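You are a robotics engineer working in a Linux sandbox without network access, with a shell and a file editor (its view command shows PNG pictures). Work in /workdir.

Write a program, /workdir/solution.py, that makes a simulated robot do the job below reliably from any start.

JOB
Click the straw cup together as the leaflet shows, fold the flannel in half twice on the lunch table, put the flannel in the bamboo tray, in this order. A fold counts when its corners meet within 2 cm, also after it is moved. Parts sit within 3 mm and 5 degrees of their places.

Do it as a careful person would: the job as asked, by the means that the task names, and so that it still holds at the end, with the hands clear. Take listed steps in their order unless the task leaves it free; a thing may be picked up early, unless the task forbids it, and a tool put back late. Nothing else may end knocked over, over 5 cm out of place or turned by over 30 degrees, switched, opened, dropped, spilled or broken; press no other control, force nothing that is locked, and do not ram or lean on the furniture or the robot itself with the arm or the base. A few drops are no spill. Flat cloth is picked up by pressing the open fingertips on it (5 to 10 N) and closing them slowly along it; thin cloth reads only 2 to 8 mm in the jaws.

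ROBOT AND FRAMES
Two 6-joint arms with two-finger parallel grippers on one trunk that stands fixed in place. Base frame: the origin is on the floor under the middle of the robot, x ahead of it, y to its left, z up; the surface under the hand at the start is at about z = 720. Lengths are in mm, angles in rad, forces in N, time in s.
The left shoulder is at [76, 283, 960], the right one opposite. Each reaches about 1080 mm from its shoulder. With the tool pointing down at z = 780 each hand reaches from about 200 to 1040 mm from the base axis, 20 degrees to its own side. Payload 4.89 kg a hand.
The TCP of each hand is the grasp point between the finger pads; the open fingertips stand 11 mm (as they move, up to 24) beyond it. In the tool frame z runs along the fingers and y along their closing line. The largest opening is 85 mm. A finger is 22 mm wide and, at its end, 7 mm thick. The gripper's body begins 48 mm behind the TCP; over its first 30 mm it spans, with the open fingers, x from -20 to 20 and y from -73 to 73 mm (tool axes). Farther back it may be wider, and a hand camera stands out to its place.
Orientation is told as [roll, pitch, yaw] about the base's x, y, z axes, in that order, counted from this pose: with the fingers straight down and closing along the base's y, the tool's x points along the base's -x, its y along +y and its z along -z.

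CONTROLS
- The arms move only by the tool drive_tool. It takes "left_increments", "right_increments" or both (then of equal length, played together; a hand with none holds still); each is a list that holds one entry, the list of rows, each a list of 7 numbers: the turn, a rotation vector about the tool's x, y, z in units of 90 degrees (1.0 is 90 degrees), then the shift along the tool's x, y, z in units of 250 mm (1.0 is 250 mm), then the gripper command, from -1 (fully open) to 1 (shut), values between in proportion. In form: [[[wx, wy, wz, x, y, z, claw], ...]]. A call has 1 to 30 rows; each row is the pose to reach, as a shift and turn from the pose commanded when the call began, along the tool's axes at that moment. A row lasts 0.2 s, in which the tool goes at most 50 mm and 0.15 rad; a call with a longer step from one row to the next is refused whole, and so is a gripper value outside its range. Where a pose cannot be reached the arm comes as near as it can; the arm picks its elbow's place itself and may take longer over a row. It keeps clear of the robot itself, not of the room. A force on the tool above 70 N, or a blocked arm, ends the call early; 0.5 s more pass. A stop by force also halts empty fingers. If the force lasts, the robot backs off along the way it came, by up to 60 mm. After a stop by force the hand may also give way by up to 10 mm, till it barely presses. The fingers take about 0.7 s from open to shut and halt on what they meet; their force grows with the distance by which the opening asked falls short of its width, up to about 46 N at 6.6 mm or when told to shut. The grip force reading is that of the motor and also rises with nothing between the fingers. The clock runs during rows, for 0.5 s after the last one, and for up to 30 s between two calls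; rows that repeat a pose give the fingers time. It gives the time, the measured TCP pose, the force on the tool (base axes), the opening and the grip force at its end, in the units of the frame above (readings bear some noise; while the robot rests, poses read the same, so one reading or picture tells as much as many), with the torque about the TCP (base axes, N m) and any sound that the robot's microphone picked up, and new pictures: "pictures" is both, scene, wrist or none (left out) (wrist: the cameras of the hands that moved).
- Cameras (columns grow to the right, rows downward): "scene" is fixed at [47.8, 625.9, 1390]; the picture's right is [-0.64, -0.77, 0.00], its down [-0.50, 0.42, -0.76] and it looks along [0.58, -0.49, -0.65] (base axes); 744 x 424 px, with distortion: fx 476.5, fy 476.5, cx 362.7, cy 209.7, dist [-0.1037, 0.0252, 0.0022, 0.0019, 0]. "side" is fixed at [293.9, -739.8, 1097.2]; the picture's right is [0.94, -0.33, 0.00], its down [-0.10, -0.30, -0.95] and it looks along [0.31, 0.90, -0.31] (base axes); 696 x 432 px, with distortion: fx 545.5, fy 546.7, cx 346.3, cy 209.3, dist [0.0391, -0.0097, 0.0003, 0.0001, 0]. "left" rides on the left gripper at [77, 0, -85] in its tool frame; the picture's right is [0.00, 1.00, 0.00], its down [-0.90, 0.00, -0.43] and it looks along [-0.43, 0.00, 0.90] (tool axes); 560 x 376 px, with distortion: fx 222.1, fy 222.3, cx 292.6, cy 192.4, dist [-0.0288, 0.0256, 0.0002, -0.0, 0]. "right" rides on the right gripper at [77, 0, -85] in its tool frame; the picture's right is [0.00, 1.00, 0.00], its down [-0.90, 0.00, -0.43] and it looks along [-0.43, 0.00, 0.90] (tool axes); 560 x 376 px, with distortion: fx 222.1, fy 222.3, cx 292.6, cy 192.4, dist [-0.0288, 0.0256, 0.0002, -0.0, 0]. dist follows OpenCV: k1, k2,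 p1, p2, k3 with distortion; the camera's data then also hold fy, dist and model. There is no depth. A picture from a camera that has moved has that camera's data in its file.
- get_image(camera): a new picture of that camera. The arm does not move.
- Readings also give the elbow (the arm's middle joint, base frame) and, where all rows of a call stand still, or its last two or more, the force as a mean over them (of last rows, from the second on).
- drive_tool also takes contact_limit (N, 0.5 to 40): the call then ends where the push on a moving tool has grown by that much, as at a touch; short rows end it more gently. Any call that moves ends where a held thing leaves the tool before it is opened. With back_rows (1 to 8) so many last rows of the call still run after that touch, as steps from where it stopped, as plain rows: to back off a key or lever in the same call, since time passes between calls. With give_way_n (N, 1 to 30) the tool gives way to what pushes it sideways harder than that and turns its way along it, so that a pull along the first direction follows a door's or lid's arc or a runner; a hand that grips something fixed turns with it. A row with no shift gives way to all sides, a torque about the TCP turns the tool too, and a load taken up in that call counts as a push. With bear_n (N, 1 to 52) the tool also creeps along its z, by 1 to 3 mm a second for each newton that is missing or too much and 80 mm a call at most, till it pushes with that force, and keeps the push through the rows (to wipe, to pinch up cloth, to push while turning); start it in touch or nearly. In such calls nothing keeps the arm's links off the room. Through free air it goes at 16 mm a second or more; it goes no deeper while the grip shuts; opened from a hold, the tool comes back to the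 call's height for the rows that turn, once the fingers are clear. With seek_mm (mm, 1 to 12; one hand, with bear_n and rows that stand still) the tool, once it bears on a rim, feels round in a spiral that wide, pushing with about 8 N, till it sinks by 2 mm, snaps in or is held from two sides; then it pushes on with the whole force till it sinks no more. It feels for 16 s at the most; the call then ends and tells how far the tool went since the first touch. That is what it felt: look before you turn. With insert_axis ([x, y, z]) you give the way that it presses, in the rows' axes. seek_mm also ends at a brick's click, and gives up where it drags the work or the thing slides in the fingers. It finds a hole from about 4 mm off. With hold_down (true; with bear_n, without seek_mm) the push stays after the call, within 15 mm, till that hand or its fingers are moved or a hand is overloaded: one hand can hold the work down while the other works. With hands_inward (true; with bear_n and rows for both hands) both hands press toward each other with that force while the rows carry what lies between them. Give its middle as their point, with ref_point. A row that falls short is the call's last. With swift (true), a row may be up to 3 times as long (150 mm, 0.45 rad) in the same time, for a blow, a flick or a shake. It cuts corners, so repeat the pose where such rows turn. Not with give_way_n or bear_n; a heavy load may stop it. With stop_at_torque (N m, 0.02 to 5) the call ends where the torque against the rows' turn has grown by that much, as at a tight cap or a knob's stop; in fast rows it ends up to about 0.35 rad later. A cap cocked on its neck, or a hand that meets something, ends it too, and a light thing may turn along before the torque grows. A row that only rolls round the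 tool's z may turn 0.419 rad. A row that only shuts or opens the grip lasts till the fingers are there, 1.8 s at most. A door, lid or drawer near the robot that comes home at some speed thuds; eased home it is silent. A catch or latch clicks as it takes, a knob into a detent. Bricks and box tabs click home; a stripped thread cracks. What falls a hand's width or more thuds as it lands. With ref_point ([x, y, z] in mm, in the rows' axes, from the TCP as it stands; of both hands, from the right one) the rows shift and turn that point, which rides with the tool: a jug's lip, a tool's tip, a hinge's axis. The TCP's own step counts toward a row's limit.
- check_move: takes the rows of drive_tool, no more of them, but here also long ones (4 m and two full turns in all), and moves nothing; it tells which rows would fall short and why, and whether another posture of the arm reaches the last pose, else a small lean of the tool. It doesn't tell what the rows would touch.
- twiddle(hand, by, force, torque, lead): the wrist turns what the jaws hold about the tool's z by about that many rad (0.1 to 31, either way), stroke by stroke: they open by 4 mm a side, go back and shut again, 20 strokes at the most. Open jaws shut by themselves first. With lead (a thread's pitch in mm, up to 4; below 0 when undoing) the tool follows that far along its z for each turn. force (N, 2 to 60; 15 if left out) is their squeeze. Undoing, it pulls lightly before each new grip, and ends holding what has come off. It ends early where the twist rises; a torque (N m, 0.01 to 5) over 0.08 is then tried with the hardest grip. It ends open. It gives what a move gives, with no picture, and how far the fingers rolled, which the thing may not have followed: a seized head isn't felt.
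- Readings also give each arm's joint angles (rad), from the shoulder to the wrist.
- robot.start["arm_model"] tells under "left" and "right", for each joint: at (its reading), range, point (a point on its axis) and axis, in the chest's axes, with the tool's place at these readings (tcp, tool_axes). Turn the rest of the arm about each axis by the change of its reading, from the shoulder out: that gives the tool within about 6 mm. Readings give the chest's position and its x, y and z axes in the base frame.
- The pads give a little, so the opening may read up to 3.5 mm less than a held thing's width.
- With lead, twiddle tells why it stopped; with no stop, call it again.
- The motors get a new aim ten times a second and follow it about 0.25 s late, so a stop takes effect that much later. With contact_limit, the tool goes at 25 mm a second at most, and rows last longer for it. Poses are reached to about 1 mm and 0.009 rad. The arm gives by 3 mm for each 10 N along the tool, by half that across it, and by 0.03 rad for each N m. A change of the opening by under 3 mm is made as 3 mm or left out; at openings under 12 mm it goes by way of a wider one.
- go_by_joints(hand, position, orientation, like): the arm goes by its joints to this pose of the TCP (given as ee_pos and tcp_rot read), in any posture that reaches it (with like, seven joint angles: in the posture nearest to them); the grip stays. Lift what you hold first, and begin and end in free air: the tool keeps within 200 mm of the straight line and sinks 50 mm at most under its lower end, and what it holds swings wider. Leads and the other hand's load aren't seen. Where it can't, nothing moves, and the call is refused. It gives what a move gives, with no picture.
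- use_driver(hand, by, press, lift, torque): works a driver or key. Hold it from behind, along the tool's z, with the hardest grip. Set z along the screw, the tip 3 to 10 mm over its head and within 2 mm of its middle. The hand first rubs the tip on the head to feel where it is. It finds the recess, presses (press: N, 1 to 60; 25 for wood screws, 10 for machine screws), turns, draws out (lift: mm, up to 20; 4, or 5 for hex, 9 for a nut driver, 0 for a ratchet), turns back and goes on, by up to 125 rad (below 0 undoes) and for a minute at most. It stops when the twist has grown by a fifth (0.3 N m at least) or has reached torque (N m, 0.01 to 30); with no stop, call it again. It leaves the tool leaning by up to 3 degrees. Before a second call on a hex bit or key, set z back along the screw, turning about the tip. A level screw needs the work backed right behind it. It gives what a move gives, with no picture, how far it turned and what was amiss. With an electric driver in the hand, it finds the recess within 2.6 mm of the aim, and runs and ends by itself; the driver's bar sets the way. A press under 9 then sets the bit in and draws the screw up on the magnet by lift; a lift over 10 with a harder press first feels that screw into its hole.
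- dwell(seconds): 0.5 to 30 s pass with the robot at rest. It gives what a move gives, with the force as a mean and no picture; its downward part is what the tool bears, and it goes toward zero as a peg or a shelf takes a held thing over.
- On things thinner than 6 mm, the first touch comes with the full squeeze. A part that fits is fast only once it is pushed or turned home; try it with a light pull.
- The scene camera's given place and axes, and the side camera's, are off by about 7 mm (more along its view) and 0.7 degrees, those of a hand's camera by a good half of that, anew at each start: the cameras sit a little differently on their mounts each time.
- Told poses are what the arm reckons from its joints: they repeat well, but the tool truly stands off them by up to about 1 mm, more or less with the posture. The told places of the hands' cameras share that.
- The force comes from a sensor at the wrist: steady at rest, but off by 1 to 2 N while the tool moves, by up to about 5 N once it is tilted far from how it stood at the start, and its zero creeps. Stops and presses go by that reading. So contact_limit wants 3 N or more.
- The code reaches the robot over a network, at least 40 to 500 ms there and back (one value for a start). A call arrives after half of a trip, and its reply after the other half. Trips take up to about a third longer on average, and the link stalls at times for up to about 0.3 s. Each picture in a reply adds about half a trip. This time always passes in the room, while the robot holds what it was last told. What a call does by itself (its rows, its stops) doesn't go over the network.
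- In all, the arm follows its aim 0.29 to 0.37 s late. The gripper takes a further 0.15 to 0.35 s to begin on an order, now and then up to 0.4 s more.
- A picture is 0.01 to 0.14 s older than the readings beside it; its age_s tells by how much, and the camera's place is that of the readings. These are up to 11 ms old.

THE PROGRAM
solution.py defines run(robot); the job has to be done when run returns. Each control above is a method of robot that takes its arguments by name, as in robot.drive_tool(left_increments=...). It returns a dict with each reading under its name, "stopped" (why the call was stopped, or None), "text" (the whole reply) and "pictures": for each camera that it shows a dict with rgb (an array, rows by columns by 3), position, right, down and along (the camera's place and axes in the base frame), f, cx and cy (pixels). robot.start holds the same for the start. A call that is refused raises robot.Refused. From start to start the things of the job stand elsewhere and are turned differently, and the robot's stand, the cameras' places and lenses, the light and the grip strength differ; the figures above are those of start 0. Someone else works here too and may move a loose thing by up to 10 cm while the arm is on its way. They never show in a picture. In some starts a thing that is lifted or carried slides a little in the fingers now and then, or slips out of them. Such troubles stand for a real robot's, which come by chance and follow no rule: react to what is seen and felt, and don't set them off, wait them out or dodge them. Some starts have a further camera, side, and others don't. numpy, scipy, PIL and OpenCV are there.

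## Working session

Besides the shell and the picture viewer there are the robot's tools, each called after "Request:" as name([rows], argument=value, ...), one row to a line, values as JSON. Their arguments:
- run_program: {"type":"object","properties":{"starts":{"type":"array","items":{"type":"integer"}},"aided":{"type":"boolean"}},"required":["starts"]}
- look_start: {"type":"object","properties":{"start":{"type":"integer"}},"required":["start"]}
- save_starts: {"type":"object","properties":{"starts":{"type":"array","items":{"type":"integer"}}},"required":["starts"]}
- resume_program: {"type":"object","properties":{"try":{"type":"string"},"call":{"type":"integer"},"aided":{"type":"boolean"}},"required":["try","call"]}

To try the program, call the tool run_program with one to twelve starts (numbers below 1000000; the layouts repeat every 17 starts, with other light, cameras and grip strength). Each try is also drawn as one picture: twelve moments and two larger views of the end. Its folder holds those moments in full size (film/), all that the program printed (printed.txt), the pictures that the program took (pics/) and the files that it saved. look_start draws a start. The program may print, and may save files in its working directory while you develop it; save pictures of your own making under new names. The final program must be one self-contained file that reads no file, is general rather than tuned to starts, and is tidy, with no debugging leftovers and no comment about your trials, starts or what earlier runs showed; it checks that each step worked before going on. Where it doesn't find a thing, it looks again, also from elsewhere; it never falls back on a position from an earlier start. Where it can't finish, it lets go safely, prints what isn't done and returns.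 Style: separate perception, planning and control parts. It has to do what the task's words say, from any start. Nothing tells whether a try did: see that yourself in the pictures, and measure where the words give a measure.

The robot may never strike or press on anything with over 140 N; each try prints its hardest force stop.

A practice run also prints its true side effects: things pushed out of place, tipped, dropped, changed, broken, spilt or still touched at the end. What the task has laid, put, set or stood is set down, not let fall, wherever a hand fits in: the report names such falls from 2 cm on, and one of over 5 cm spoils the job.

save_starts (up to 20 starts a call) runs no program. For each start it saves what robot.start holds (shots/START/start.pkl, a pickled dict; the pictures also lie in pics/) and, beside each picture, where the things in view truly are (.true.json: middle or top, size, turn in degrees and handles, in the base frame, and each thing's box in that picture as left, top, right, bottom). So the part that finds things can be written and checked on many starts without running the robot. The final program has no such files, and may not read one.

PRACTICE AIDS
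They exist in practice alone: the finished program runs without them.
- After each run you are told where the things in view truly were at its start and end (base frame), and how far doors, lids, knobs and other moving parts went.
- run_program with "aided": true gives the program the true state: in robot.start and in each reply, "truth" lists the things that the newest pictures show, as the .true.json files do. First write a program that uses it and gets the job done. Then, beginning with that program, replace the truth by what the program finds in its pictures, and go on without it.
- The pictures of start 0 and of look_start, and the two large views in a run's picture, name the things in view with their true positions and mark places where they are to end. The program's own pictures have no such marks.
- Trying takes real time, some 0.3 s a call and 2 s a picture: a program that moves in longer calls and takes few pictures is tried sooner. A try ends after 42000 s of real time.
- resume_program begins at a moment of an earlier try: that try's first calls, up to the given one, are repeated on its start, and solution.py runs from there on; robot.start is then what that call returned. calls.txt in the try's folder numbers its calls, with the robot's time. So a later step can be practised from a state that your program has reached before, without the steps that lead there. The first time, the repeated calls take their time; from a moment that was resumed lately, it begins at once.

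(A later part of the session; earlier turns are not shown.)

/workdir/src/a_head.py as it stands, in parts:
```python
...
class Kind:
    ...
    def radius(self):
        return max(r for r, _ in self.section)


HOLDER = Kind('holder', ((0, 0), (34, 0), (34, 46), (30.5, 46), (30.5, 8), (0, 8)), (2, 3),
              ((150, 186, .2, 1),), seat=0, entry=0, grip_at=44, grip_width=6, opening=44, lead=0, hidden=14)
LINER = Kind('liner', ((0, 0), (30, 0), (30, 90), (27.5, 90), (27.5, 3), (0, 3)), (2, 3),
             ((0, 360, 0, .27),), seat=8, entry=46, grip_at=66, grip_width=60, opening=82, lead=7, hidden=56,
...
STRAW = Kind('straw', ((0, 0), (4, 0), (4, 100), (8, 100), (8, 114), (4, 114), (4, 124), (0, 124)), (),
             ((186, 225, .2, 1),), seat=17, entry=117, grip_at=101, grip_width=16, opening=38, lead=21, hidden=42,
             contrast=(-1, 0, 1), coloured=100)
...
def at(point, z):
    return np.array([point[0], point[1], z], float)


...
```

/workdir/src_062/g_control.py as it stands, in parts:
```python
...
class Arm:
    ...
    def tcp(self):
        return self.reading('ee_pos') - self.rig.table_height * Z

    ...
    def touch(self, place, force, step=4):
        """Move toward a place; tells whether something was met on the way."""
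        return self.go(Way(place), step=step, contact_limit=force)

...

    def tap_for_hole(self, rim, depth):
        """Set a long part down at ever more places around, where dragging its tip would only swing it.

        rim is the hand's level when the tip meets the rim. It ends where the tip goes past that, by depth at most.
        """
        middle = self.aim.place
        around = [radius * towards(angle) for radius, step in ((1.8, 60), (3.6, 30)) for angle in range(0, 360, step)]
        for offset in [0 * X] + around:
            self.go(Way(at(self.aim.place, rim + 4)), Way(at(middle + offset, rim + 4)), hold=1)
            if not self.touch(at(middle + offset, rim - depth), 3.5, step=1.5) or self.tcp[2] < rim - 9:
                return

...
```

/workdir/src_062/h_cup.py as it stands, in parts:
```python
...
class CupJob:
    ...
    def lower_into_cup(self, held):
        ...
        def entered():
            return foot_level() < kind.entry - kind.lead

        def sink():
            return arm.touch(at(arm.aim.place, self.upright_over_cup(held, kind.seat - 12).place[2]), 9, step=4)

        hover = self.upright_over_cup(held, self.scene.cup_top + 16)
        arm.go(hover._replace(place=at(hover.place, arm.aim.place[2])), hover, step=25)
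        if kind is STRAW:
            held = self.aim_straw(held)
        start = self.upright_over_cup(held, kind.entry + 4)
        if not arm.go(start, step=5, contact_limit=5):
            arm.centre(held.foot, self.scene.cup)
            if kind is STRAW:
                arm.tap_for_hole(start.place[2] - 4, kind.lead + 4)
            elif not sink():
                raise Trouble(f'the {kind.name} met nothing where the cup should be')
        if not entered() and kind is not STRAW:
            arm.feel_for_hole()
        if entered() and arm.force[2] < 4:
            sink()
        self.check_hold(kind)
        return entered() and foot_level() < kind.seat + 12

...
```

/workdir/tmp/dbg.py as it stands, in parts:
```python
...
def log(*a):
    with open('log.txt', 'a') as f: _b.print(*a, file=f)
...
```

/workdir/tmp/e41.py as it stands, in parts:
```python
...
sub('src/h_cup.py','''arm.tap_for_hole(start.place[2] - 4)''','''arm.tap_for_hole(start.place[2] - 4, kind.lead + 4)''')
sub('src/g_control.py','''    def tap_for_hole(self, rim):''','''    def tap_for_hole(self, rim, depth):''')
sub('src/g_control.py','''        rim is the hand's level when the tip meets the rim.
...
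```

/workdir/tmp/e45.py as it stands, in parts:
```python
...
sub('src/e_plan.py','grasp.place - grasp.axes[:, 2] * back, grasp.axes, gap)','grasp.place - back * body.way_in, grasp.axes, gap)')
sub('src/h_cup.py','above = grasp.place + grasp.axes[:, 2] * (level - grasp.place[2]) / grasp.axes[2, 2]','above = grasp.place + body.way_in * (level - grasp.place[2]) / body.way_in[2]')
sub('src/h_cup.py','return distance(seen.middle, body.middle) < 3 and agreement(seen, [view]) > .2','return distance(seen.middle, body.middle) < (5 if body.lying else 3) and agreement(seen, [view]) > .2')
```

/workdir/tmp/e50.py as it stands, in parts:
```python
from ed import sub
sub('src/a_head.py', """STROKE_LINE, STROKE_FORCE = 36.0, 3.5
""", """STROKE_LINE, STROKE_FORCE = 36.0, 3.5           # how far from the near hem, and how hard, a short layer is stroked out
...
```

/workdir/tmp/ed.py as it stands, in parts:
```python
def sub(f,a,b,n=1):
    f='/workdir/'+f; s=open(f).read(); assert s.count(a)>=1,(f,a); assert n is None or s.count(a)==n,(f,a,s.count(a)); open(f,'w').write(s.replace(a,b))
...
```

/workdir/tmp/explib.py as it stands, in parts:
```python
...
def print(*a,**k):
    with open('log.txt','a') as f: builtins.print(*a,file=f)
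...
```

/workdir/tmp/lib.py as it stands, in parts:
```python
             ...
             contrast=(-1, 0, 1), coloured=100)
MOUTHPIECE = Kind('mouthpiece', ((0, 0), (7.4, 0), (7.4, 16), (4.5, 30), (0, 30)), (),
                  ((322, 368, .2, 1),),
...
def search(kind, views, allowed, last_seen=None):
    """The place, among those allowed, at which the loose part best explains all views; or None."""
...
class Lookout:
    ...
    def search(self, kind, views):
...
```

```bash
cd /workdir; L=runs/065_start631/log.txt; sed -n '335,760p' $L | grep -v '^<< search\|^>> \(pick_up\|reach_for\|look_cl\|let_go\|sight\|bring\|lower\)\|^<< \(sight\|find\|look_cl\|bring\)\|SEEN [hc]\|EDGE' | grep -v 'g14.7/4[0-9.]*  $\|g[3-9][0-9.]*/0.[0-9]' | sed 's/\[-*0\.[0-9]\{8,\}.*the right tool/ ../; s/stopped in row.*/STOP/; s/mouthpiece/mp/' | cut -c1-170
```

```text
   457.9 r n8 [521.8, -317.1, 167.3] > [521.4, -317.0, 167.4] y-24 l32 F[-2.6, 2.7, 1.2] g26.4/0.1  
   464.4 r n27 [521.8, -317.1, 36.2] > [521.7, -317.1, 35.9] y-24 l32 F[-2.5, 2.6, 1.6] g26.0/0.0 6  
   466.1 r n3 [521.8, -317.1, 36.2] > [521.6, -317.2, 35.9] y-24 l32 F[-2.5, 2.5, 1.5] g26.0/0.0 wrist  
   AGREE 0.91 mp mid [512.9, -313.8, 15.8] ax [0.815, -0.546, -0.193] ERR [-0.1, 1.2, 0.8] tilt 101/95
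<< reach_for  (mp mid [512.5, -313.5, 15.8] ax [0.817, -0.544, -0.192] ERR [-0.5, 1.5, 0.8] tilt 101/95, Way([521.8, -317.1, 36.2] yaw -24 lean 32))
<< pick_up  (mp mid [-2.4, 0.0, 22.3] ax [-0.937, -0.0, -0.349], Way([521.8, -317.1, 36.2] yaw -24 lean 32))
   476.4 r n20 [392.2, -487.6, 211.5] > [391.4, -486.8, 211.9] y75 l69 F[0.1, 0.4, -1.3] g14.7/45.0 wrist  
   HELD mp mid [397.1, -465.6, 205.7] ax [-0.0, 0.004, 1.0] ERR [0.1, 0.4, -0.3] tilt 0/9
   480.0 r n3 [392.1, -487.9, 166.1] > [391.6, -487.4, 166.1] y75 l69 F[-0.1, 0.3, -0.9] g14.7/44.9 5  
   486.0 r n7 [393.6, -488.6, 140.1] > [392.9, -488.0, 161.6] y75 l69 F[-0.3, 0.7, 0.6] g14.7/44.7 9 STOP
>> feel_for_hole
   503.7 r n3 [392.9, -488.0, 161.6] > [393.4, -488.4, 161.3] y75 l69 F[-0.3, 0.7, 3.7] g14.7/44.6 12 4  .. went since the first touch: [0.4, -0.4, 0.0]
<< lower_into_cup  False
   509.9 r n3 [392.1, -487.9, 212.1] > [392.5, -487.8, 211.5] y75 l69 F[0.0, 0.4, -2.0] g14.7/44.5 wrist  
   HELD mp mid [398.2, -466.7, 205.7] ax [0.005, -0.004, 1.0] ERR [-0.8, -0.7, -1.3] tilt 0/5
   513.7 r n3 [392.1, -487.7, 165.8] > [392.7, -487.7, 165.0] y75 l69 F[0.1, 0.4, -1.2] g14.3/45.3 5  
   515.2 r n2 [391.6, -487.8, 165.8] > [391.6, -488.2, 165.4] y75 l69 F[0.2, 0.3, -1.1] g14.3/45.0  
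   516.7 r n2 [392.2, -487.3, 165.8] > [392.6, -487.9, 165.4] y75 l69 F[-0.1, 0.2, -1.4] g14.3/44.8  
   518.2 r n2 [391.8, -487.2, 165.8] > [392.2, -486.8, 165.4] y75 l69 F[-0.3, 0.3, -1.1] g14.3/45.0  
   519.8 r n7 [391.8, -487.2, 139.8] > [391.6, -486.8, 161.1] y75 l69 F[0.0, 0.4, 0.4] g14.3/44.8 9 STOP
>> feel_for_hole
   537.5 r n3 [391.6, -486.8, 161.1] > [391.3, -486.6, 161.0] y75 l69 F[-0.1, -0.4, 4.5] g14.3/45.2 12 4  .. went since the first touch: [-0.3, 0.4, 0.1]
   538.9 r n1 [391.6, -486.8, 162.5] > [391.1, -486.7, 161.2] y75 l69 F[-0.3, 0.4, 0.0] g14.3/44.2  
<< lower_into_cup  False
   540.3 r n2 [391.1, -486.7, 186.2] > [390.9, -485.9, 186.1] y75 l69 F[-0.1, 0.2, -2.0] g14.3/44.7  
   541.6 r n1 [391.1, -486.7, 193.5] > [390.9, -485.8, 193.0] y75 l69 F[-0.1, 0.2, -1.5] g14.3/44.6  
   543.8 r n3 [392.1, -487.7, 211.8] > [392.3, -487.4, 211.6] y75 l69 F[-0.2, 0.5, -1.6] g14.3/45.2 wrist  
   HELD mp mid [398.1, -466.0, 205.5] ax [0.003, -0.001, 1.0] ERR [0.1, -0.0, -1.5] tilt 0/2
   545.7 r n3 [392.0, -488.0, 178.1] > [392.6, -487.7, 178.1] y75 l69 F[-0.2, 0.6, -1.2] g14.3/45.1  
   547.3 r n3 [392.0, -488.0, 166.1] > [392.3, -487.6, 165.3] y75 l69 F[0.2, 0.0, -1.1] g14.3/44.7 5  
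   548.8 r n2 [391.8, -488.4, 166.1] > [391.4, -487.8, 165.4] y75 l69 F[0.3, 0.3, -1.2] g14.3/44.9  
   550.3 r n2 [392.5, -488.6, 166.1] > [392.8, -488.4, 165.4] y75 l69 F[-0.2, 0.6, -1.6] g14.3/44.6  
   551.7 r n2 [391.7, -488.2, 166.1] > [392.2, -487.6, 165.4] y75 l69 F[-0.4, 0.2, -1.3] g14.3/44.9  
   553.4 r n7 [391.7, -488.2, 140.1] > [391.3, -487.8, 160.9] y75 l70 F[0.1, 0.2, -0.1] g14.3/44.3 9 STOP
>> feel_for_hole
   571.1 r n3 [391.3, -487.8, 160.9] > [391.3, -488.2, 160.6] y75 l70 F[0.5, 0.6, 7.3] g14.3/44.8 12 4  .. went since the first touch: [0.0, -0.5, 0.0]
   572.3 r n1 [391.3, -487.8, 163.1] > [391.0, -488.2, 161.1] y75 l69 F[-0.1, 0.7, -0.8] g14.3/44.9  
<< lower_into_cup  False
   573.8 r n2 [391.0, -488.2, 186.1] > [391.2, -488.3, 186.2] y75 l69 F[0.0, 0.2, -1.7] g14.3/44.4  
>> take_back mp Way([521.8, -317.1, 36.2] yaw -24 lean 32)
   578.9 r n20 [521.8, -317.1, 193.5] > [522.9, -317.5, 192.9] y-24 l32 F[-2.5, 2.4, 1.2] g14.3/44.9  
!! add: the mp catches on the rim
   586.0 r n30 [522.9, -317.5, 75.1] > [523.1, -317.2, 75.8] y-24 l32 F[-2.4, 2.4, 1.4] g14.3/44.4 5  
   589.4 r n12 [522.9, -317.5, 28.0] > [522.9, -317.3, 36.3] y-23 l32 F[-1.8, 2.2, 2.4] g14.3/44.8 5 STOP
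>> take_stock
   SEEN liner mid [397.3, -466.7, 53.0] ax [0.0, 0.0, 1.0] ERR [-0.7, 0.3, 0.0] tilt 0/0
   SEEN band mid [397.3, -466.7, 53.0] ax [0.0, 0.0, 1.0] ERR [-0.7, 0.3, 0.0] tilt 0/0
   SEEN lid mid [397.3, -466.7, 103.0] ax [0.0, 0.0, 1.0] ERR [-0.7, 0.3, 0.0] tilt 0/0
   SEEN straw mid [397.3, -466.7, 79.0] ax [0.0, 0.0, 1.0] ERR [-0.7, 1.3, 0.0] tilt 0/0
   SEEN mp mid [513.7, -312.9, 14.3] ax [0.889, -0.399, -0.225] ERR [-0.3, 1.1, -0.7] tilt 103/102
>> add mp
   SEEN straw mid [397.2, -466.9, 79.0] ax [0.0, 0.0, 1.0] ERR [-0.8, 1.1, 0.0] tilt 0/0
   628.0 r n8 [522.5, -317.0, 166.9] > [522.4, -316.7, 166.9] y-24 l32 F[-2.8, 2.5, 1.3] g26.4/0.0  
   634.5 r n27 [522.5, -317.0, 36.2] > [522.9, -316.8, 36.4] y-24 l32 F[-2.2, 2.5, 1.6] g26.4/0.0 6  
   636.1 r n3 [522.5, -317.0, 36.2] > [522.8, -316.8, 36.4] y-24 l32 F[-2.1, 2.4, 1.7] g26.4/0.1 wrist  
   AGREE 0.91 mp mid [514.3, -313.3, 16.2] ax [0.884, -0.397, -0.247] ERR [0.3, 0.7, 1.2] tilt 104/102
<< reach_for  (mp mid [513.7, -313.1, 16.2] ax [0.884, -0.396, -0.247] ERR [-0.3, 0.9, 1.2] tilt 104/102, Way([522.5, -317.0, 36.2] yaw -24 lean 32))
   638.2 r n2 [522.5, -317.0, 36.2] > [523.3, -317.1, 37.7] y-24 l32 F[-0.9, 2.5, 5.3] g13.6/44.9  
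<< pick_up  (mp mid [-2.4, 0.0, 23.8] ax [-0.954, 0.0, -0.299], Way([522.5, -317.0, 36.2] yaw -24 lean 32))
   639.8 r n7 [522.5, -317.0, 193.5] > [522.6, -317.0, 87.2] y-24 l32 F[-2.1, 2.7, 1.1] g0.0/32.8 STOP
   641.8 r n5 [522.5, -317.0, 193.5] > [522.4, -317.1, 193.6] y-24 l32 F[-2.2, 2.5, 1.1] g0.0/33.2  
   647.5 r n20 [391.2, -489.5, 210.8] > [391.6, -489.6, 211.2] y75 l73 F[0.6, 0.3, -1.5] g0.0/32.8 wrist  
!! bring_over_cup: the mp has slipped out of the fingers
!! add: the mp has slipped out of the fingers
   649.8 r n3 [391.6, -489.6, 211.2] > [390.6, -489.6, 211.3] y75 l73 F[0.5, 0.7, -1.6] g24.0/0.0  
   651.1 r n1 [391.6, -489.6, 215.0] > [390.6, -489.8, 214.4] y75 l72 F[0.2, 0.4, -1.6] g24.0/0.1  
>> take_stock
   SEEN liner mid [397.4, -466.6, 53.0] ax [0.0, 0.0, 1.0] ERR [-0.6, 0.4, 0.0] tilt 0/0
   SEEN band mid [397.4, -466.6, 53.0] ax [0.0, 0.0, 1.0] ERR [-0.6, 0.4, 0.0] tilt 0/0
   SEEN lid mid [397.4, -466.6, 103.0] ax [0.0, 0.0, 1.0] ERR [-0.6, 0.4, 0.0] tilt 0/0
   SEEN straw mid [397.4, -466.6, 79.0] ax [0.0, 0.0, 1.0] ERR [-0.6, 1.4, 0.0] tilt 0/0
   SEEN mp mid [481.4, -290.1, 13.2] ax [0.993, 0.098, -0.064] ERR [-0.6, 0.9, -1.8] tilt 94/102
>> add mp
   SEEN straw mid [397.4, -466.7, 79.0] ax [0.0, 0.0, 1.0] ERR [-0.6, 1.3, 0.0] tilt 0/0
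   AGREE 0.97 mp mid [482.3, -290.4, 15.5] ax [0.944, 0.153, -0.291] ERR [0.3, 0.6, 0.5] tilt 107/102
<< reach_for  (mp mid [481.8, -290.6, 15.5] ax [0.945, 0.152, -0.29] ERR [-0.2, 0.4, 0.5] tilt 107/102, Way([487.5, -289.7, 36.4] yaw 9 lean 22))
<< pick_up  (mp mid [-3.7, 0.0, 21.5] ax [-0.996, -0.0, -0.087], Way([487.5, -289.7, 36.4] yaw 9 lean 22))
   704.7 r n19 [391.7, -487.7, 204.2] > [391.5, -487.5, 204.1] y75 l85 F[1.1, 0.6, -1.1] g14.7/44.6 wrist  
   HELD mp mid [397.0, -466.8, 206.2] ax [0.01, -0.001, 1.0] ERR [0.0, 0.2, 0.2] tilt 1/6
   708.4 r n3 [391.9, -487.4, 157.9] > [391.1, -486.8, 157.3] y75 l85 F[0.7, 0.2, -0.9] g14.7/45.1 5  
   714.5 r n7 [391.9, -487.7, 131.9] > [391.2, -487.3, 154.4] y75 l85 F[1.1, 0.0, 1.0] g14.7/45.0 9 STOP
>> feel_for_hole
!! feel_for_hole: the right hand does not reach
!! lower_into_cup: the right hand does not reach
>> take_back mp Way([487.5, -289.7, 36.4] yaw 9 lean 22)
!! add: the right hand does not reach
   744.7 r n30 [489.9, -292.0, 75.1] > [489.3, -292.2, 74.6] y8 l21 F[-0.8, 1.5, 1.7] g14.7/45.0 5  
   748.0 r n12 [489.9, -292.0, 28.0] > [489.5, -292.1, 36.8] y8 l21 F[-1.4, 1.6, 1.9] g14.7/44.4 5 STOP
>> take_stock
   SEEN liner mid [397.8, -466.6, 53.0] ax [0.0, 0.0, 1.0] ERR [-0.2, 0.4, 0.0] tilt 0/0
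   SEEN band mid [397.8, -466.6, 53.0] ax [0.0, 0.0, 1.0] ERR [-0.2, -0.6, 0.0] tilt 0/0
   SEEN lid mid [397.8, -466.6, 103.0] ax [0.0, 0.0, 1.0] ERR [-0.2, 0.4, 0.0] tilt 0/0
   SEEN straw mid [397.8, -466.6, 79.0] ax [0.0, 0.0, 1.0] ERR [-0.2, 0.4, 0.0] tilt 0/0
   SEEN mp mid [485.2, -291.9, 12.3] ax [0.959, 0.131, -0.25] ERR [-0.8, 1.1, -2.7] tilt 104/102
>> add mp
   SEEN straw mid [397.6, -466.2, 79.0] ax [0.0, 0.0, 1.0] ERR [-0.4, 0.8, 0.0] tilt 0/0
   AGREE 0.93 mp mid [485.0, -292.3, 16.7] ax [0.958, 0.141, -0.251] ERR [-1.0, 0.7, 1.7] tilt 105/102
<< reach_for  (mp mid [484.7, -292.6, 16.7] ax [0.958, 0.142, -0.251] ERR [-1.3, 0.4, 1.7] tilt 105/102, Way([489.9, -291.8, 36.4] yaw 8 lean 22))
<< pick_up  (mp mid [-2.4, 0.0, 20.2] ax [-0.991, 0.0, -0.132], Way([489.9, -291.8, 36.4] yaw 8 lean 22))
   804.0 r n18 [392.4, -485.8, 206.3] > [392.1, -484.8, 206.9] y75 l82 F[0.9, 0.2, -1.5] g14.7/44.7 wrist  
   HELD mp mid [397.4, -465.6, 206.8] ax [0.002, 0.005, 1.0] ERR [-0.6, -1.6, -1.2] tilt 0/3
   807.6 r n3 [392.5, -485.4, 159.9] > [391.8, -484.6, 160.8] y75 l82 F[0.6, 0.1, -0.9] g14.7/44.7 5  
   813.8 r n7 [393.1, -485.9, 133.9] > [392.1, -485.4, 155.0] y75 l82 F[1.0, 0.0, 1.1] g14.7/44.9 9 STOP
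>> feel_for_hole
   831.5 r n3 [392.1, -485.4, 155.0] > [391.9, -485.5, 154.7] y75 l82 F[1.6, 0.0, 6.8] g14.7/44.7 12 4  .. went since the first touch: [-0.5, -0.3, -0.1]
<< lower_into_cup  False
   837.8 r n3 [392.5, -485.4, 205.9] > [392.6, -485.2, 206.3] y75 l82 F[0.5, 0.3, -1.9] g14.7/44.9 wrist  
   HELD mp mid [398.0, -465.7, 206.0] ax [0.003, 0.005, 1.0] ERR [-1.0, -1.7, -2.0] tilt 0/1
   841.4 r n3 [392.4, -485.8, 160.2] > [392.2, -485.2, 160.4] y75 l82 F[0.5, 0.3, -1.2] g14.7/44.9 5  
   847.6 r n7 [392.3, -485.8, 134.2] > [392.2, -485.6, 154.7] y74 l82 F[0.9, 0.1, 2.2] g14.7/45.1 9 STOP
>> feel_for_hole
   865.4 r n3 [392.2, -485.6, 154.7] > [392.0, -486.0, 154.4] y74 l83 F[1.2, 0.9, 7.0] g14.7/44.6 12 4  .. went since the first touch: [0.0, -0.9, -0.1]
<< lower_into_cup  False
   871.7 r n3 [392.4, -485.8, 206.2] > [392.8, -485.5, 206.4] y75 l83 F[0.3, 0.4, -1.5] g14.7/44.9 wrist  
   HELD mp mid [398.2, -465.8, 206.3] ax [0.003, 0.001, 1.0] ERR [-0.8, -1.8, -1.7] tilt 0/1
   875.4 r n3 [392.3, -485.9, 160.0] > [392.8, -485.8, 160.6] y75 l83 F[0.7, 0.1, -0.8] g14.7/44.7 5  
   881.8 r n7 [392.3, -485.3, 134.0] > [392.4, -484.5, 154.4] y75 l83 F[0.9, 0.5, 0.6] g14.7/44.6 9 STOP
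>> feel_for_hole
   899.5 r n3 [392.4, -484.5, 154.4] > [391.7, -485.2, 154.1] y75 l83 F[1.8, 0.7, 7.6] g14.3/44.8 12 4  .. went since the first touch: [-0.9, -0.5, -0.1]
   900.8 r n1 [392.4, -484.5, 156.7] > [391.5, -485.3, 155.1] y75 l83 F[0.7, 0.4, -1.4] g14.3/45.2  
<< lower_into_cup  False
   902.3 r n2 [391.5, -485.3, 180.1] > [391.7, -485.3, 180.2] y75 l83 F[1.0, 0.1, -1.5] g14.3/44.5  
>> take_back mp Way([489.9, -291.8, 36.4] yaw 8 lean 22)
   907.0 r n18 [489.9, -291.8, 193.5] > [490.2, -291.1, 194.2] y8 l21 F[-1.4, 1.3, 1.2] g14.3/45.2  
!! add: the mp catches on the rim
   914.1 r n30 [490.2, -291.1, 75.5] > [490.1, -291.3, 75.4] y8 l21 F[-1.0, 1.7, 1.4] g14.3/44.4 5  
   917.4 r n12 [490.2, -291.1, 28.0] > [489.2, -291.6, 37.5] y8 l21 F[-1.1, 1.7, 1.6] g14.3/44.0 5 STOP
>> take_stock
   SEEN liner mid [397.0, -466.0, 53.0] ax [0.0, 0.0, 1.0] ERR [-0.0, -0.0, 0.0] tilt 0/0
   SEEN band mid [397.0, -466.0, 53.0] ax [0.0, 0.0, 1.0] ERR [-1.0, 1.0, 0.0] tilt 0/0
   SEEN lid mid [397.0, -466.0, 103.0] ax [0.0, 0.0, 1.0] ERR [-0.0, -0.0, 0.0] tilt 0/0
   SEEN straw mid [397.0, -466.0, 79.0] ax [0.0, 0.0, 1.0] ERR [-0.0, 1.0, 0.0] tilt 0/0
   SEEN mp mid [484.7, -292.3, 12.4] ax [0.957, 0.152, -0.247] ERR [-1.3, 1.7, -2.6] tilt 104/102
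>> add mp
   SEEN straw mid [396.7, -466.1, 79.0] ax [0.0, 0.0, 1.0] ERR [-0.3, 0.9, 0.0] tilt 0/0
   AGREE 0.95 mp mid [485.4, -292.6, 15.7] ax [0.949, 0.15, -0.277] ERR [-0.6, 1.4, 0.7] tilt 106/102
<< reach_for  (mp mid [484.9, -293.2, 15.7] ax [0.949, 0.151, -0.275] ERR [-1.1, 0.8, 0.7] tilt 106/102, Way([490.5, -292.3, 36.4] yaw 9 lean 22))
<< pick_up  (mp mid [-2.2, 0.0, 21.9] ax [-0.994, 0.0, -0.108], Way([490.5, -292.3, 36.4] yaw 9 lean 22))
   974.0 r n18 [391.0, -487.3, 206.2] > [392.1, -487.5, 207.0] y75 l83 F[1.0, 0.8, -1.3] g14.7/45.5 wrist  
   HELD mp mid [397.7, -466.7, 207.0] ax [0.009, 0.001, 1.0] ERR [-0.3, -0.7, 0.0] tilt 1/5
   977.6 r n3 [391.0, -486.9, 159.9] > [391.9, -486.9, 161.0] y75 l84 F[0.8, 0.2, -0.7] g14.7/45.3 5  
   983.7 r n7 [389.8, -486.6, 133.9] > [390.5, -486.2, 156.2] y75 l84 F[1.2, 0.3, 1.1] g14.3/44.9 9 STOP
>> feel_for_hole
   1001.4 r n3 [390.5, -486.2, 156.2] > [390.6, -486.7, 156.0] y75 l84 F[1.2, 0.6, 4.0] g14.3/44.8 12 4  .. went since the first touch: [0.1, -0.3, 0.0]
   1002.7 r n1 [390.5, -486.2, 157.4] > [390.5, -486.6, 156.2] y75 l84 F[0.9, 0.4, 0.2] g14.3/44.3  
<< lower_into_cup  False
   1004.2 r n2 [390.5, -486.6, 181.2] > [390.6, -486.3, 181.0] y75 l84 F[0.8, 0.5, -1.4] g14.3/44.6  
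   1005.5 r n1 [390.5, -486.6, 193.5] > [390.6, -486.3, 193.2] y75 l84 F[0.6, 0.5, -1.2] g14.3/45.2  
   1007.6 r n3 [391.0, -486.9, 205.9] > [390.6, -486.7, 205.3] y75 l84 F[0.9, 0.0, -1.5] g14.3/44.7 wrist  
   HELD mp mid [396.4, -465.5, 205.0] ax [0.005, 0.004, 1.0] ERR [-0.6, -0.5, -1.0] tilt 0/3
   1009.6 r n3 [391.0, -487.4, 172.1] > [390.6, -487.6, 172.0] y75 l84 F[0.9, 0.2, -0.8] g14.3/45.0  
   1011.3 r n3 [391.0, -487.4, 160.1] > [390.9, -487.6, 160.1] y75 l84 F[0.9, 0.1, -0.6] g14.3/44.6 5  
   1012.9 r n2 [391.0, -487.0, 160.1] > [390.9, -487.7, 160.2] y75 l84 F[0.7, 0.3, -0.9] g14.3/45.5  
   1014.3 r n2 [391.0, -486.6, 160.1] > [390.4, -486.8, 160.1] y75 l84 F[0.9, 0.0, -0.9] g14.3/44.4  
   1015.8 r n2 [391.6, -487.1, 160.1] > [392.0, -487.4, 160.1] y75 l84 F[0.7, 0.3, -1.2] g14.3/44.5  
   1017.8 r n7 [391.6, -487.1, 134.1] > [391.4, -487.2, 150.1] y74 l84 F[0.8, 0.0, -1.4] g14.3/44.4 9 STOP
   1019.4 r n4 [391.4, -487.2, 134.1] > [390.9, -487.0, 147.6] y75 l84 F[0.8, 0.3, -1.3] g14.3/44.7 9 STOP
<< lower_into_cup  True
>> press 14.00 -1.50 .
>> add cover
   AGREE 0.91 cover mid [499.3, -375.0, 42.0] ax [-0.002, -0.004, 1.0] ERR [0.3, 1.0, 0.0] tilt 0/0
<< reach_for  (cover mid [499.5, -375.0, 42.0] ax [0.0, 0.0, 1.0] ERR [0.5, 1.0, 0.0] tilt 0/0, Way([499.5, -375.0, 71.3] yaw 75 lean 0))
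   1043.8 r n2 [499.5, -375.0, 71.3] > [499.8, -374.9, 71.2] y75 l0 F[0.0, 0.0, 0.9] g27.9/44.8  
<< pick_up  (cover mid [0.1, 0.0, 29.2] ax [0.0, 0.0, -1.0], Way([499.5, -375.0, 71.3] yaw 75 lean 0))
   1048.6 r n19 [473.7, -466.1, 242.2] > [474.0, -465.5, 242.1] y-0 l0 F[0.2, 0.5, -0.1] g27.9/44.8 wrist  
   SEEN lid mid [396.8, -465.0, 103.0] ax [0.0, 0.0, 1.0] ERR [-0.2, 1.0, 0.0] tilt 0/0
   HELD cover mid [473.6, -465.4, 212.7] ax [-0.0, -0.001, 1.0] ERR [0.6, -0.4, -0.3] tilt 0/0
   1051.0 r n5 [397.2, -465.1, 240.4] > [397.3, -465.2, 239.9] y-0 l0 F[0.4, 0.3, 0.2] g27.9/44.1  
   1054.5 r n12 [397.2, -465.1, 184.4] > [397.5, -465.4, 184.4] y-0 l0 F[-0.1, -0.2, 0.5] g27.9/44.8 5  
   1056.0 r n2 [397.0, -464.9, 184.4] > [397.5, -465.4, 184.6] y-0 l0 F[0.0, 0.0, 0.4] g27.9/44.9  
   1057.5 r n2 [396.9, -464.6, 184.4] > [397.5, -465.3, 184.6] y0 l0 F[0.1, 0.1, 0.4] g27.9/44.8  
   1059.2 r n8 [396.9, -464.6, 152.4] > [397.8, -465.3, 180.5] y-0 l0 F[-0.3, 0.4, 1.9] g27.9/44.7 9 STOP
>> feel_for_hole
   1076.9 r n3 [397.8, -465.3, 180.5] > [397.7, -465.6, 180.4] y-0 l0 F[-0.4, 1.3, 8.3] g27.9/44.7 12 4  .. went since the first touch: [-0.2, -0.8, 0.1]
   1078.2 r n1 [397.8, -465.3, 183.0] > [396.7, -466.0, 180.8] y0 l1 F[0.2, 0.6, 1.8] g27.9/45.1  
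<< lower_into_cup  False
   1079.7 r n2 [396.7, -466.0, 205.8] > [396.8, -466.2, 205.0] y0 l0 F[0.0, 0.1, -0.4] g27.9/45.2  
   1082.4 r n8 [473.7, -465.3, 242.4] > [474.4, -464.8, 241.9] y0 l0 F[-0.4, -0.2, 0.0] g27.9/44.5 wrist  
   SEEN lid mid [397.3, -465.8, 103.0] ax [0.0, 0.0, 1.0] ERR [-0.7, 1.2, 0.0] tilt 0/0
   HELD cover mid [474.1, -464.4, 212.1] ax [0.002, -0.008, 1.0] ERR [1.1, 0.6, -0.9] tilt 0/0
   1084.9 r n5 [397.5, -466.0, 240.8] > [397.9, -466.3, 240.4] y-0 l0 F[0.2, -0.3, 0.2] g27.9/44.8  
   1088.4 r n12 [397.5, -466.0, 184.8] > [397.9, -465.6, 183.9] y-0 l0 F[0.0, 0.3, 0.6] g27.9/44.2 5  
   1089.9 r n2 [397.3, -467.0, 184.8] > [398.3, -466.6, 184.0] y-0 l0 F[0.0, 0.3, 0.3] g27.9/44.7  
   1091.4 r n2 [396.6, -466.9, 184.8] > [397.3, -467.2, 184.1] y-0 l0 F[0.2, -0.2, 0.4] g27.9/44.7  
   1092.9 r n2 [397.0, -466.1, 184.8] > [397.8, -465.6, 184.0] y-0 l0 F[0.3, -0.3, 0.3] g27.9/45.0  
   1094.6 r n8 [397.0, -466.1, 152.8] > [397.9, -465.9, 180.2] y0 l0 F[0.1, 0.4, 1.7] g27.9/44.5 9 STOP
>> feel_for_hole
   1112.4 r n3 [397.9, -465.9, 180.2] > [398.0, -467.5, 180.2] y0 l0 F[-0.3, 1.2, 8.4] g27.9/44.7 12 4  .. went since the first touch: [-0.1, -1.3, 0.1]
   1113.8 r n1 [397.9, -465.9, 182.7] > [397.9, -466.3, 180.2] y0 l0 F[0.4, 0.5, 3.2] g27.9/44.4  
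<< lower_into_cup  False
   1115.3 r n2 [397.9, -466.3, 205.2] > [397.3, -467.1, 205.1] y0 l0 F[0.0, 0.0, -0.3] g27.9/45.1  
   1118.2 r n9 [463.8, -505.0, 242.8] > [463.0, -506.1, 242.0] y-30 l1 F[-0.3, 0.0, 0.1] g27.9/44.9 wrist  
   SEEN lid mid [397.4, -465.9, 103.0] ax [0.0, 0.0, 1.0] ERR [-0.6, 1.1, 0.0] tilt 0/0
   HELD cover mid [463.4, -505.9, 210.4] ax [0.006, -0.003, 1.0] ERR [1.4, 0.1, -2.6] tilt 0/1
   1120.5 r n5 [396.9, -465.9, 242.6] > [396.5, -466.7, 242.1] y-30 l1 F[0.3, 0.0, 0.6] g27.9/44.9  
   1124.1 r n12 [396.9, -465.9, 186.6] > [396.6, -466.9, 186.2] y-30 l1 F[0.1, -0.2, 0.4] g27.9/44.5 5  
   1125.6 r n2 [397.6, -465.2, 186.6] > [396.9, -466.0, 186.2] y-30 l1 F[0.1, -0.2, 0.6] g27.9/44.8  
   1127.1 r n2 [397.9, -465.4, 186.6] > [396.8, -466.0, 186.2] y-30 l1 F[-0.2, -0.2, 0.4] g27.9/45.1  
   1128.6 r n2 [398.4, -465.5, 186.6] > [397.9, -466.2, 186.2] y-30 l1 F[-0.5, 0.1, 0.5] g27.9/44.7  
   1131.1 r n8 [398.4, -465.5, 154.6] > [398.2, -466.3, 165.5] y-30 l1 F[-0.4, 0.1, 1.7] g27.9/44.6 9 STOP
   1132.6 r n3 [398.2, -466.3, 154.6] > [397.7, -466.5, 165.4] y-30 l0 F[0.2, 0.0, 1.7] g27.9/44.6 9 STOP
<< lower_into_cup  True
>> press 52.00 0.10 .
   1134.5 r n4 [397.7, -466.5, 158.1] > [398.7, -466.3, 165.1] y-30 l1 F[-0.9, 0.0, 18.7] g27.9/44.4  
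   1136.4 r n4 [397.7, -466.5, 151.2] > [399.3, -466.8, 163.6] y-30 l1 F[-2.2, 0.9, 35.1] g27.5/44.5  heard: snap
   1137.7 r n1 [397.7, -466.5, 161.7] > [398.7, -466.5, 164.3] y-30 l1 F[1.6, -1.4, 5.2] g27.5/44.4  
   1139.0 r n1 [397.7, -466.5, 163.2] > [398.4, -467.0, 164.3] y-30 l1 F[1.9, -0.5, 3.2] g27.5/44.8  
```

```bash
cd /workdir; L=runs/065_start635/log.txt; n=$(grep -n '>> add mouth' $L | head -1 | cut -d: -f1); m=$(grep -n '>> add cover' $L | head -1 | cut -d: -f1); sed -n "$n,${m}p" $L | grep -v '^<< search\|^>> \(pick_up\|reach_for\|look_cl\|let_go\|sight\|bring\|lower\)\|^<< \(sight\|find\|look_cl\|bring\)\|SEEN [hc]\|EDGE' | grep -v 'g14.[0-9]/4[0-9.]*  $\|g[3-9][0-9.]*/0.[0-9]' | sed 's/\[-*0\.[0-9]\{8,\}.*the right tool/ ../; s/stopped in row.*/STOP/; s/mouthpiece/mp/' | cut -c1-170; sed -n '/^def plan_grasp/,$p' src/e_plan.py
```

```text
>> add mp
   SEEN straw mid [547.5, -429.6, 79.0] ax [0.0, 0.0, 1.0] ERR [0.5, 0.4, 0.0] tilt 0/0
   AGREE 0.83 mp mid [576.0, -189.9, 8.0] ax [0.435, -0.897, 0.073] ERR [-1.0, 1.1, -0.0] tilt 86/102
<< reach_for  (mp mid [575.3, -189.3, 8.0] ax [0.434, -0.898, 0.072] ERR [-1.7, 1.7, -0.0] tilt 86/102, Way([577.8, -194.6, 28.4] yaw -64 lean 22))
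<< pick_up  (mp mid [-2.0, 0.0, 21.7] ax [-0.895, 0.0, -0.445], Way([577.8, -194.6, 28.4] yaw -64 lean 22))
   267.3 r n14 [547.5, -409.3, 213.9] > [547.3, -409.8, 213.3] y-90 l63 F[1.1, 1.1, 0.1] g14.8/40.5 wrist  
   HELD mp mid [547.2, -429.4, 206.2] ax [-0.001, -0.003, 1.0] ERR [-0.8, 1.6, -1.8] tilt 0/14
   269.9 r n3 [547.5, -410.0, 167.0] > [547.8, -410.5, 166.9] y-90 l63 F[1.0, 1.4, 0.0] g14.8/40.9 5  
   274.5 r n7 [546.9, -409.7, 141.0] > [547.3, -410.1, 162.4] y-90 l64 F[0.8, 1.3, 2.8] g14.8/41.1 9 STOP
>> feel_for_hole
   291.8 r n3 [547.3, -410.1, 162.4] > [547.7, -409.7, 162.2] y-90 l63 F[-0.1, 0.9, 6.7] g14.8/40.7 12 4  .. went since the first touch: [0.4, 0.3, -0.1]
<< lower_into_cup  False
   296.0 r n3 [547.5, -410.0, 213.0] > [547.9, -411.0, 212.5] y-90 l63 F[1.3, 0.9, -0.3] g14.8/40.6 wrist  
   HELD mp mid [548.0, -430.5, 205.6] ax [0.006, -0.006, 1.0] ERR [-0.0, 1.5, -1.4] tilt 0/14
   298.6 r n3 [547.5, -410.1, 166.7] > [547.9, -411.0, 166.8] y-90 l63 F[0.4, 1.0, 0.0] g14.8/40.9 5  
   302.1 r n7 [547.3, -409.5, 140.7] > [547.5, -410.7, 162.2] y-89 l63 F[1.0, 1.4, 2.8] g14.8/40.8 9 STOP
>> feel_for_hole
   319.4 r n3 [547.5, -410.7, 162.2] > [546.5, -410.0, 162.0] y-89 l64 F[1.3, 0.6, 8.7] g14.8/40.8 12 4  .. went since the first touch: [-1.0, 0.4, -0.1]
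<< lower_into_cup  False
   323.6 r n3 [547.5, -410.1, 212.7] > [547.0, -409.9, 212.2] y-90 l63 F[1.3, 0.9, 0.1] g14.8/41.0 wrist  
   HELD mp mid [546.9, -429.3, 205.4] ax [-0.0, -0.008, 1.0] ERR [-0.1, 1.7, -1.6] tilt 0/14
   326.2 r n3 [547.5, -410.2, 166.6] > [547.4, -410.0, 166.1] y-90 l63 F[1.1, 1.3, 0.2] g14.8/41.0 5  
   330.8 r n7 [547.7, -410.4, 140.6] > [547.9, -409.7, 162.5] y-90 l63 F[0.9, 1.0, 1.7] g14.8/40.9 9 STOP
>> feel_for_hole
   348.0 r n3 [547.9, -409.7, 162.5] > [547.3, -409.8, 161.7] y-90 l64 F[0.6, 0.4, 8.2] g14.8/40.8 12 4  .. went since the first touch: [-0.9, 0.0, -0.4]
<< lower_into_cup  False
>> take_back mp Way([577.8, -194.6, 28.4] yaw -64 lean 22)
!! add: the mp catches on the rim
   360.1 r n30 [577.6, -194.4, 75.6] > [577.8, -194.3, 74.4] y-64 l22 F[0.0, 0.1, 0.4] g14.8/40.4 5  
   363.4 r n12 [577.6, -194.4, 28.0] > [577.9, -194.5, 28.6] y-64 l22 F[-1.1, 0.2, 1.2] g14.8/40.6 5 STOP
>> take_stock
   SEEN liner mid [548.4, -429.4, 53.0] ax [0.0, 0.0, 1.0] ERR [0.4, -1.4, 0.0] tilt 0/0
   SEEN band mid [548.4, -429.4, 53.0] ax [0.0, 0.0, 1.0] ERR [0.4, -1.4, 0.0] tilt 0/0
   SEEN lid mid [548.4, -429.4, 103.0] ax [0.0, 0.0, 1.0] ERR [0.4, -1.4, 0.0] tilt 0/0
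   SEEN straw mid [548.4, -429.4, 79.0] ax [0.0, 0.0, 1.0] ERR [0.4, -0.4, 0.0] tilt 0/0
   SEEN mp mid [574.4, -188.2, 15.4] ax [0.059, 0.002, 0.998] ERR [-3.6, 0.8, 8.4] tilt 3/90
>> add mp
   AGREE 0.86 mp mid [577.4, -188.5, 7.0] ax [0.346, -0.937, 0.058] ERR [-0.6, 0.5, -0.0] tilt 87/90
<< reach_for  (mp mid [577.2, -188.3, 7.0] ax [0.342, -0.938, 0.056] ERR [-0.8, 0.7, -0.0] tilt 87/90, Way([579.3, -194.1, 28.4] yaw -70 lean 22))
<< pick_up  (mp mid [-2.0, 0.0, 21.9] ax [-0.905, -0.0, -0.426], Way([579.3, -194.1, 28.4] yaw -70 lean 22))
   406.5 r n14 [548.4, -408.7, 213.5] > [549.0, -408.7, 212.8] y-90 l65 F[1.2, 1.7, 0.5] g14.8/40.9 wrist  
   HELD mp mid [549.1, -429.2, 206.0] ax [-0.001, 0.008, 1.0] ERR [0.1, 0.8, -0.0] tilt 0/4
   409.1 r n3 [548.3, -408.9, 167.0] > [549.3, -408.8, 166.8] y-90 l64 F[0.7, 1.7, -0.1] g14.8/41.4 5  
   413.9 r n7 [547.8, -409.2, 141.0] > [548.9, -409.1, 158.2] y-90 l64 F[0.8, 1.1, -0.3] g14.8/40.8 9 STOP
   415.1 r n5 [548.9, -409.1, 141.0] > [549.1, -409.1, 156.3] y-90 l65 F[0.9, 1.5, 1.3] g14.8/40.6 9 STOP
<< lower_into_cup  True
>> press 14.00 0.50 .
>> press_from_above mp .
   427.9 r n12 [548.4, -429.4, 206.7] > [547.9, -429.9, 206.3] y-90 l0 F[0.1, 0.4, -0.1] g0.0/32.7  
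   429.9 r n7 [548.4, -429.4, 178.7] > [548.2, -429.7, 188.4] y-90 l0 F[-0.5, 0.6, 1.1] g0.0/30.3 4 STOP
>> press 52.00 -0.10 .
   431.3 r n4 [548.2, -429.7, 181.0] > [548.5, -429.8, 185.5] y-90 l0 F[-0.9, 1.0, 9.6] g0.0/31.0  heard: snap
   432.2 r n1 [548.2, -429.7, 183.9] > [548.1, -430.1, 185.7] y-90 l0 F[-0.2, 1.3, 4.8] g0.0/30.2  
   433.1 r n1 [548.2, -429.7, 185.3] > [548.3, -430.0, 185.8] y-90 l0 F[-0.3, 1.1, 2.1] g0.0/31.1  
   433.9 r n1 [548.2, -429.7, 225.3] > [547.7, -429.7, 225.5] y-90 l0 F[0.0, 0.2, -0.5] g0.0/33.4  
>> add cover
def plan_grasp(scene, body, base, wanted_yaw):
    """The grasp with most room for the hand, on the way in too, that lies nearest to the wanted yaw."""
    kind, azimuth = body.kind, heading(body.foot - base)
    obstacles = scene.obstacles(kind)
    if body.surface()[:, 2].min() < BOARD_THICKNESS / 2:
        obstacles = np.vstack([obstacles, scene.board_edge()])
    obstacles = obstacles[np.linalg.norm(obstacles - body.middle, axis=1) < 280]

    def room(grasp):
        return min(clearance(scene, obstacles, grasp.place - back * body.way_in, grasp.axes, gap)
                   for back, gap in [(0, min(kind.grip_width, grasp.opening - 11))]
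                   + [(back, grasp.opening) for back in (0, 25, 50, 100)])

    def merit(grasp):
        askew = abs(grasp.axes[:, 1] @ body.axis)
        return (min(room(grasp), 5 if body.lying else 12) - 15 * askew - .3 * overreach(grasp, base)
                - .004 * abs(attitude(grasp.axes, azimuth)[1] - wanted_yaw))

    def best(grasps):
        return max((g for g in grasps if -170 < attitude(g.axes, azimuth)[1] - azimuth < 140), key=merit)

    if kind is HOLDER:
        return best(by_the_handle(body.foot, scene.handles + flip)._replace(opening=kind.opening) for flip in (0, 180))
    if not body.lying:
        return best(grasps_from_the_top(body))
    direct, across = best(grasps_from_the_side(scene, body)), best(grasps_across(scene, body))
    return across if room(direct) < min(1, room(across) - 2) else direct


def fitting_attitudes(scene, held, base):
    """Tool axes that hold the part upright over the cup, the best first."""
    cup, kind = scene.cup, held.kind
    azimuth, obstacles = heading(cup - base), scene.obstacles(kind)
    axis = pointing_down(0) @ held.axis
    upright = turn(np.cross(axis, Z), angle_between(axis, Z)) @ pointing_down(0)

    def merit(axes):
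        place = at(cup, kind.seat) - axes @ held.foot
        room = min(clearance(scene, obstacles, place, axes, gap) for gap in (kind.grip_width, kind.opening))
        wrist_inward = -axes[:, 2] @ towards(azimuth + 180)
        return min(room, 12) - 6 * abs(wrist_inward) - .02 * abs(attitude(axes, azimuth)[1] - azimuth)

    options = [turn(Z, yaw) @ upright for yaw in range(0, 360, 15)]
    return sorted((a for a in options if abs(attitude(a, azimuth)[1] - azimuth) < 150), key=merit, reverse=True)


def assembly_spot(scene):
    """A free place near the table's edge, to the right of the board, where the cup is out of the way."""
    obstacles = scene.obstacles(HOLDER)
    right_end = scene.board.corners[:, 1].min()
    spots = [np.array([scene.edge + ahead, right_end - aside, 0]) for ahead in (100, 85) for aside in (60, 90, 120, 30)]
    return max(spots, key=lambda spot: min(np.linalg.norm((obstacles - spot)[:, :2], axis=1).min(), 105))
```

```bash
cd /workdir; cat > tmp/seekst.py <<'EOF'
import glob,re,collections,numpy as np
D=collections.defaultdict(list); S=collections.defaultdict(list); C=collections.defaultdict(lambda:[0,0])
for f in sorted(glob.glob('/workdir/runs/0[3-6]*/log.txt')):
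    if int(f.split('/')[-2][:3])<34: continue
    L=open(f).read().split('\n')
    for i,l in enumerate(L):
        if l.startswith('>> lower_into_cup'):
            k=l.split()[2]; j=i+1
            while j<len(L) and not L[j].startswith(('<< lower_into','!!')): j+=1
            if j>=len(L): continue
            B=L[i:j+1]; ok='True' in L[j]
            st=[re.findall(r'\[([-\d.]+), ([-\d.]+), ([-\d.]+)\]',x) for x in B if re.search(r'\d 5  ',x)]
            sk=[re.findall(r'\[([-\d.]+), ([-\d.]+), ([-\d.]+)\]',x) for x in B if ' 9 stopped' in x]
            seek=any('feel_for' in x for x in B); lean=max([int(m) for x in B for m in re.findall(r' l(\d+) F',x)]+[0])
            k+='_side' if lean>30 else ''
            if st and sk and 'straw' not in k:
                d=float(st[0][0][2])-4-float(sk[0][1][2])
                (S if seek else D)[k].append((round(d,1),ok))
for k in D:
    d=np.array([x[0] for x in D[k]]); print(k,len(d),'direct depth pct',np.percentile(d,[0,5,25,50,100]).round(1),'\n   seeks',len(S[k]),'ok',sum(x[1] for x in S[k]),[f'{a}{"+" if b else "-"}' for a,b in S[k]])
EOF
python3 tmp/seekst.py
```

```text
liner 27 direct depth pct [36.  36.7 37.  37.5 38.6] 
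   seeks 1 ok 1 ['0.1+']
band 25 direct depth pct [51.3 51.4 51.6 51.9 56.1] 
   seeks 3 ok 3 ['5.4+', '2.3+', '-0.9+']
lid 23 direct depth pct [5.9 6.1 7.2 8.1 9.5] 
   seeks 4 ok 4 ['0.6+', '2.3+', '0.8+', '0.6+']
mouthpiece 1 direct depth pct [7.1 7.1 7.1 7.1 7.1] 
   seeks 3 ok 0 ['0.1-', '2.2-', '1.8-']
mouthpiece_side 4 direct depth pct [4.8 4.9 5.5 5.8 6. ] 
   seeks 11 ok 0 ['0.5-', '0.7-', '1.2-', '-0.5-', '0.9-', '1.5-', '1.6-', '-0.3-', '0.6-', '0.5-', '0.1-']
cover 3 direct depth pct [13.8 14.  14.6 15.5 17.1] 
   seeks 4 ok 2 ['1.3+', '1.2+', '-0.1-', '0.6-']
```

```bash
cd /workdir/tmp; cat > e52.py <<'EOF'
from ed import sub
sub('src/g_control.py', """        \"\"\"Set a long part down at ever more places around, where dragging its tip would only swing it.
""", """        \"\"\"Set a slender part down at ever more places around, where dragging its tip would only swing it.
""")
sub('src/g_control.py', """    def tap_for_hole(self, rim, depth):""", """    def tap_for_hole(self, rim, lead):""")
sub('src/g_control.py', """        rim is the hand's level when the tip meets the rim. It ends where the tip goes past that, by depth at most.
""", """        rim is the hand's level when the tip meets the rim. It ends where the tip goes well past that.
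""")
sub('src/g_control.py', """            if not self.touch(at(middle + offset, rim - depth), 3.5, step=1.5) or self.tcp[2] < rim - 9:
""", """            if not self.touch(at(middle + offset, rim - lead - 4), 3.5, step=1.5) or self.tcp[2] < rim - min(lead, 9):
""")
sub('src/h_cup.py', """            if kind is STRAW:
                arm.tap_for_hole(start.place[2] - 4, kind.lead + 4)
""", """            if kind.slender:
                arm.tap_for_hole(start.place[2] - 4, kind.lead)
""")
sub('src/h_cup.py', """        if not entered() and kind is not STRAW:
""", """        if not entered() and not kind.slender:
""")
sub('src/a_head.py', """        return max(r for r, _ in self.section)
""", """        return max(r for r, _ in self.section)

    @property
    def slender(self):
        return self.height > 3 * self.radius and self.radius < 20
""".replace("self.height > 3 * self.radius and self.radius < 20","self.radius < 20"))
EOF
python3 e52.py; cd ..; grep -h -A0 '^<< look_closely  mouthpiece' runs/0*/log.txt | grep -o 'tilt [0-9]*/\(9\|10\)[0-9]' | sort | uniq -c | sort -k3 -V | awk '{printf "%s x%s, ", $3, $1}'; echo; grep -l '^<< look_closely  mouthpiece.*tilt [0-9]*/\(9\|10\)[0-9]' runs/0*/log.txt | while read f; do d=$(dirname $f); echo $d $(ls $d/pics 2>/dev/null | wc -l); done
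```

```text
69/102 x1, 72/90 x2, 86/102 x1, 87/90 x1, 91/102 x1, 93/90 x1, 93/102 x1, 97/102 x1, 101/95 x1, 101/102 x1, 104/102 x3, 105/102 x1, 106/102 x3, 107/102 x4, 108/102 x1, 
runs/016_start4 0
runs/017_start14 0
runs/017_start6 0
runs/017_start9 0
runs/018_start17 0
runs/018_start24 0
runs/030_start174 0
runs/030_start176 0
runs/030_start177 0
runs/030_start184 0
runs/056_start616 98
runs/065_start626 98
runs/065_start631 204
runs/065_start635 118
```

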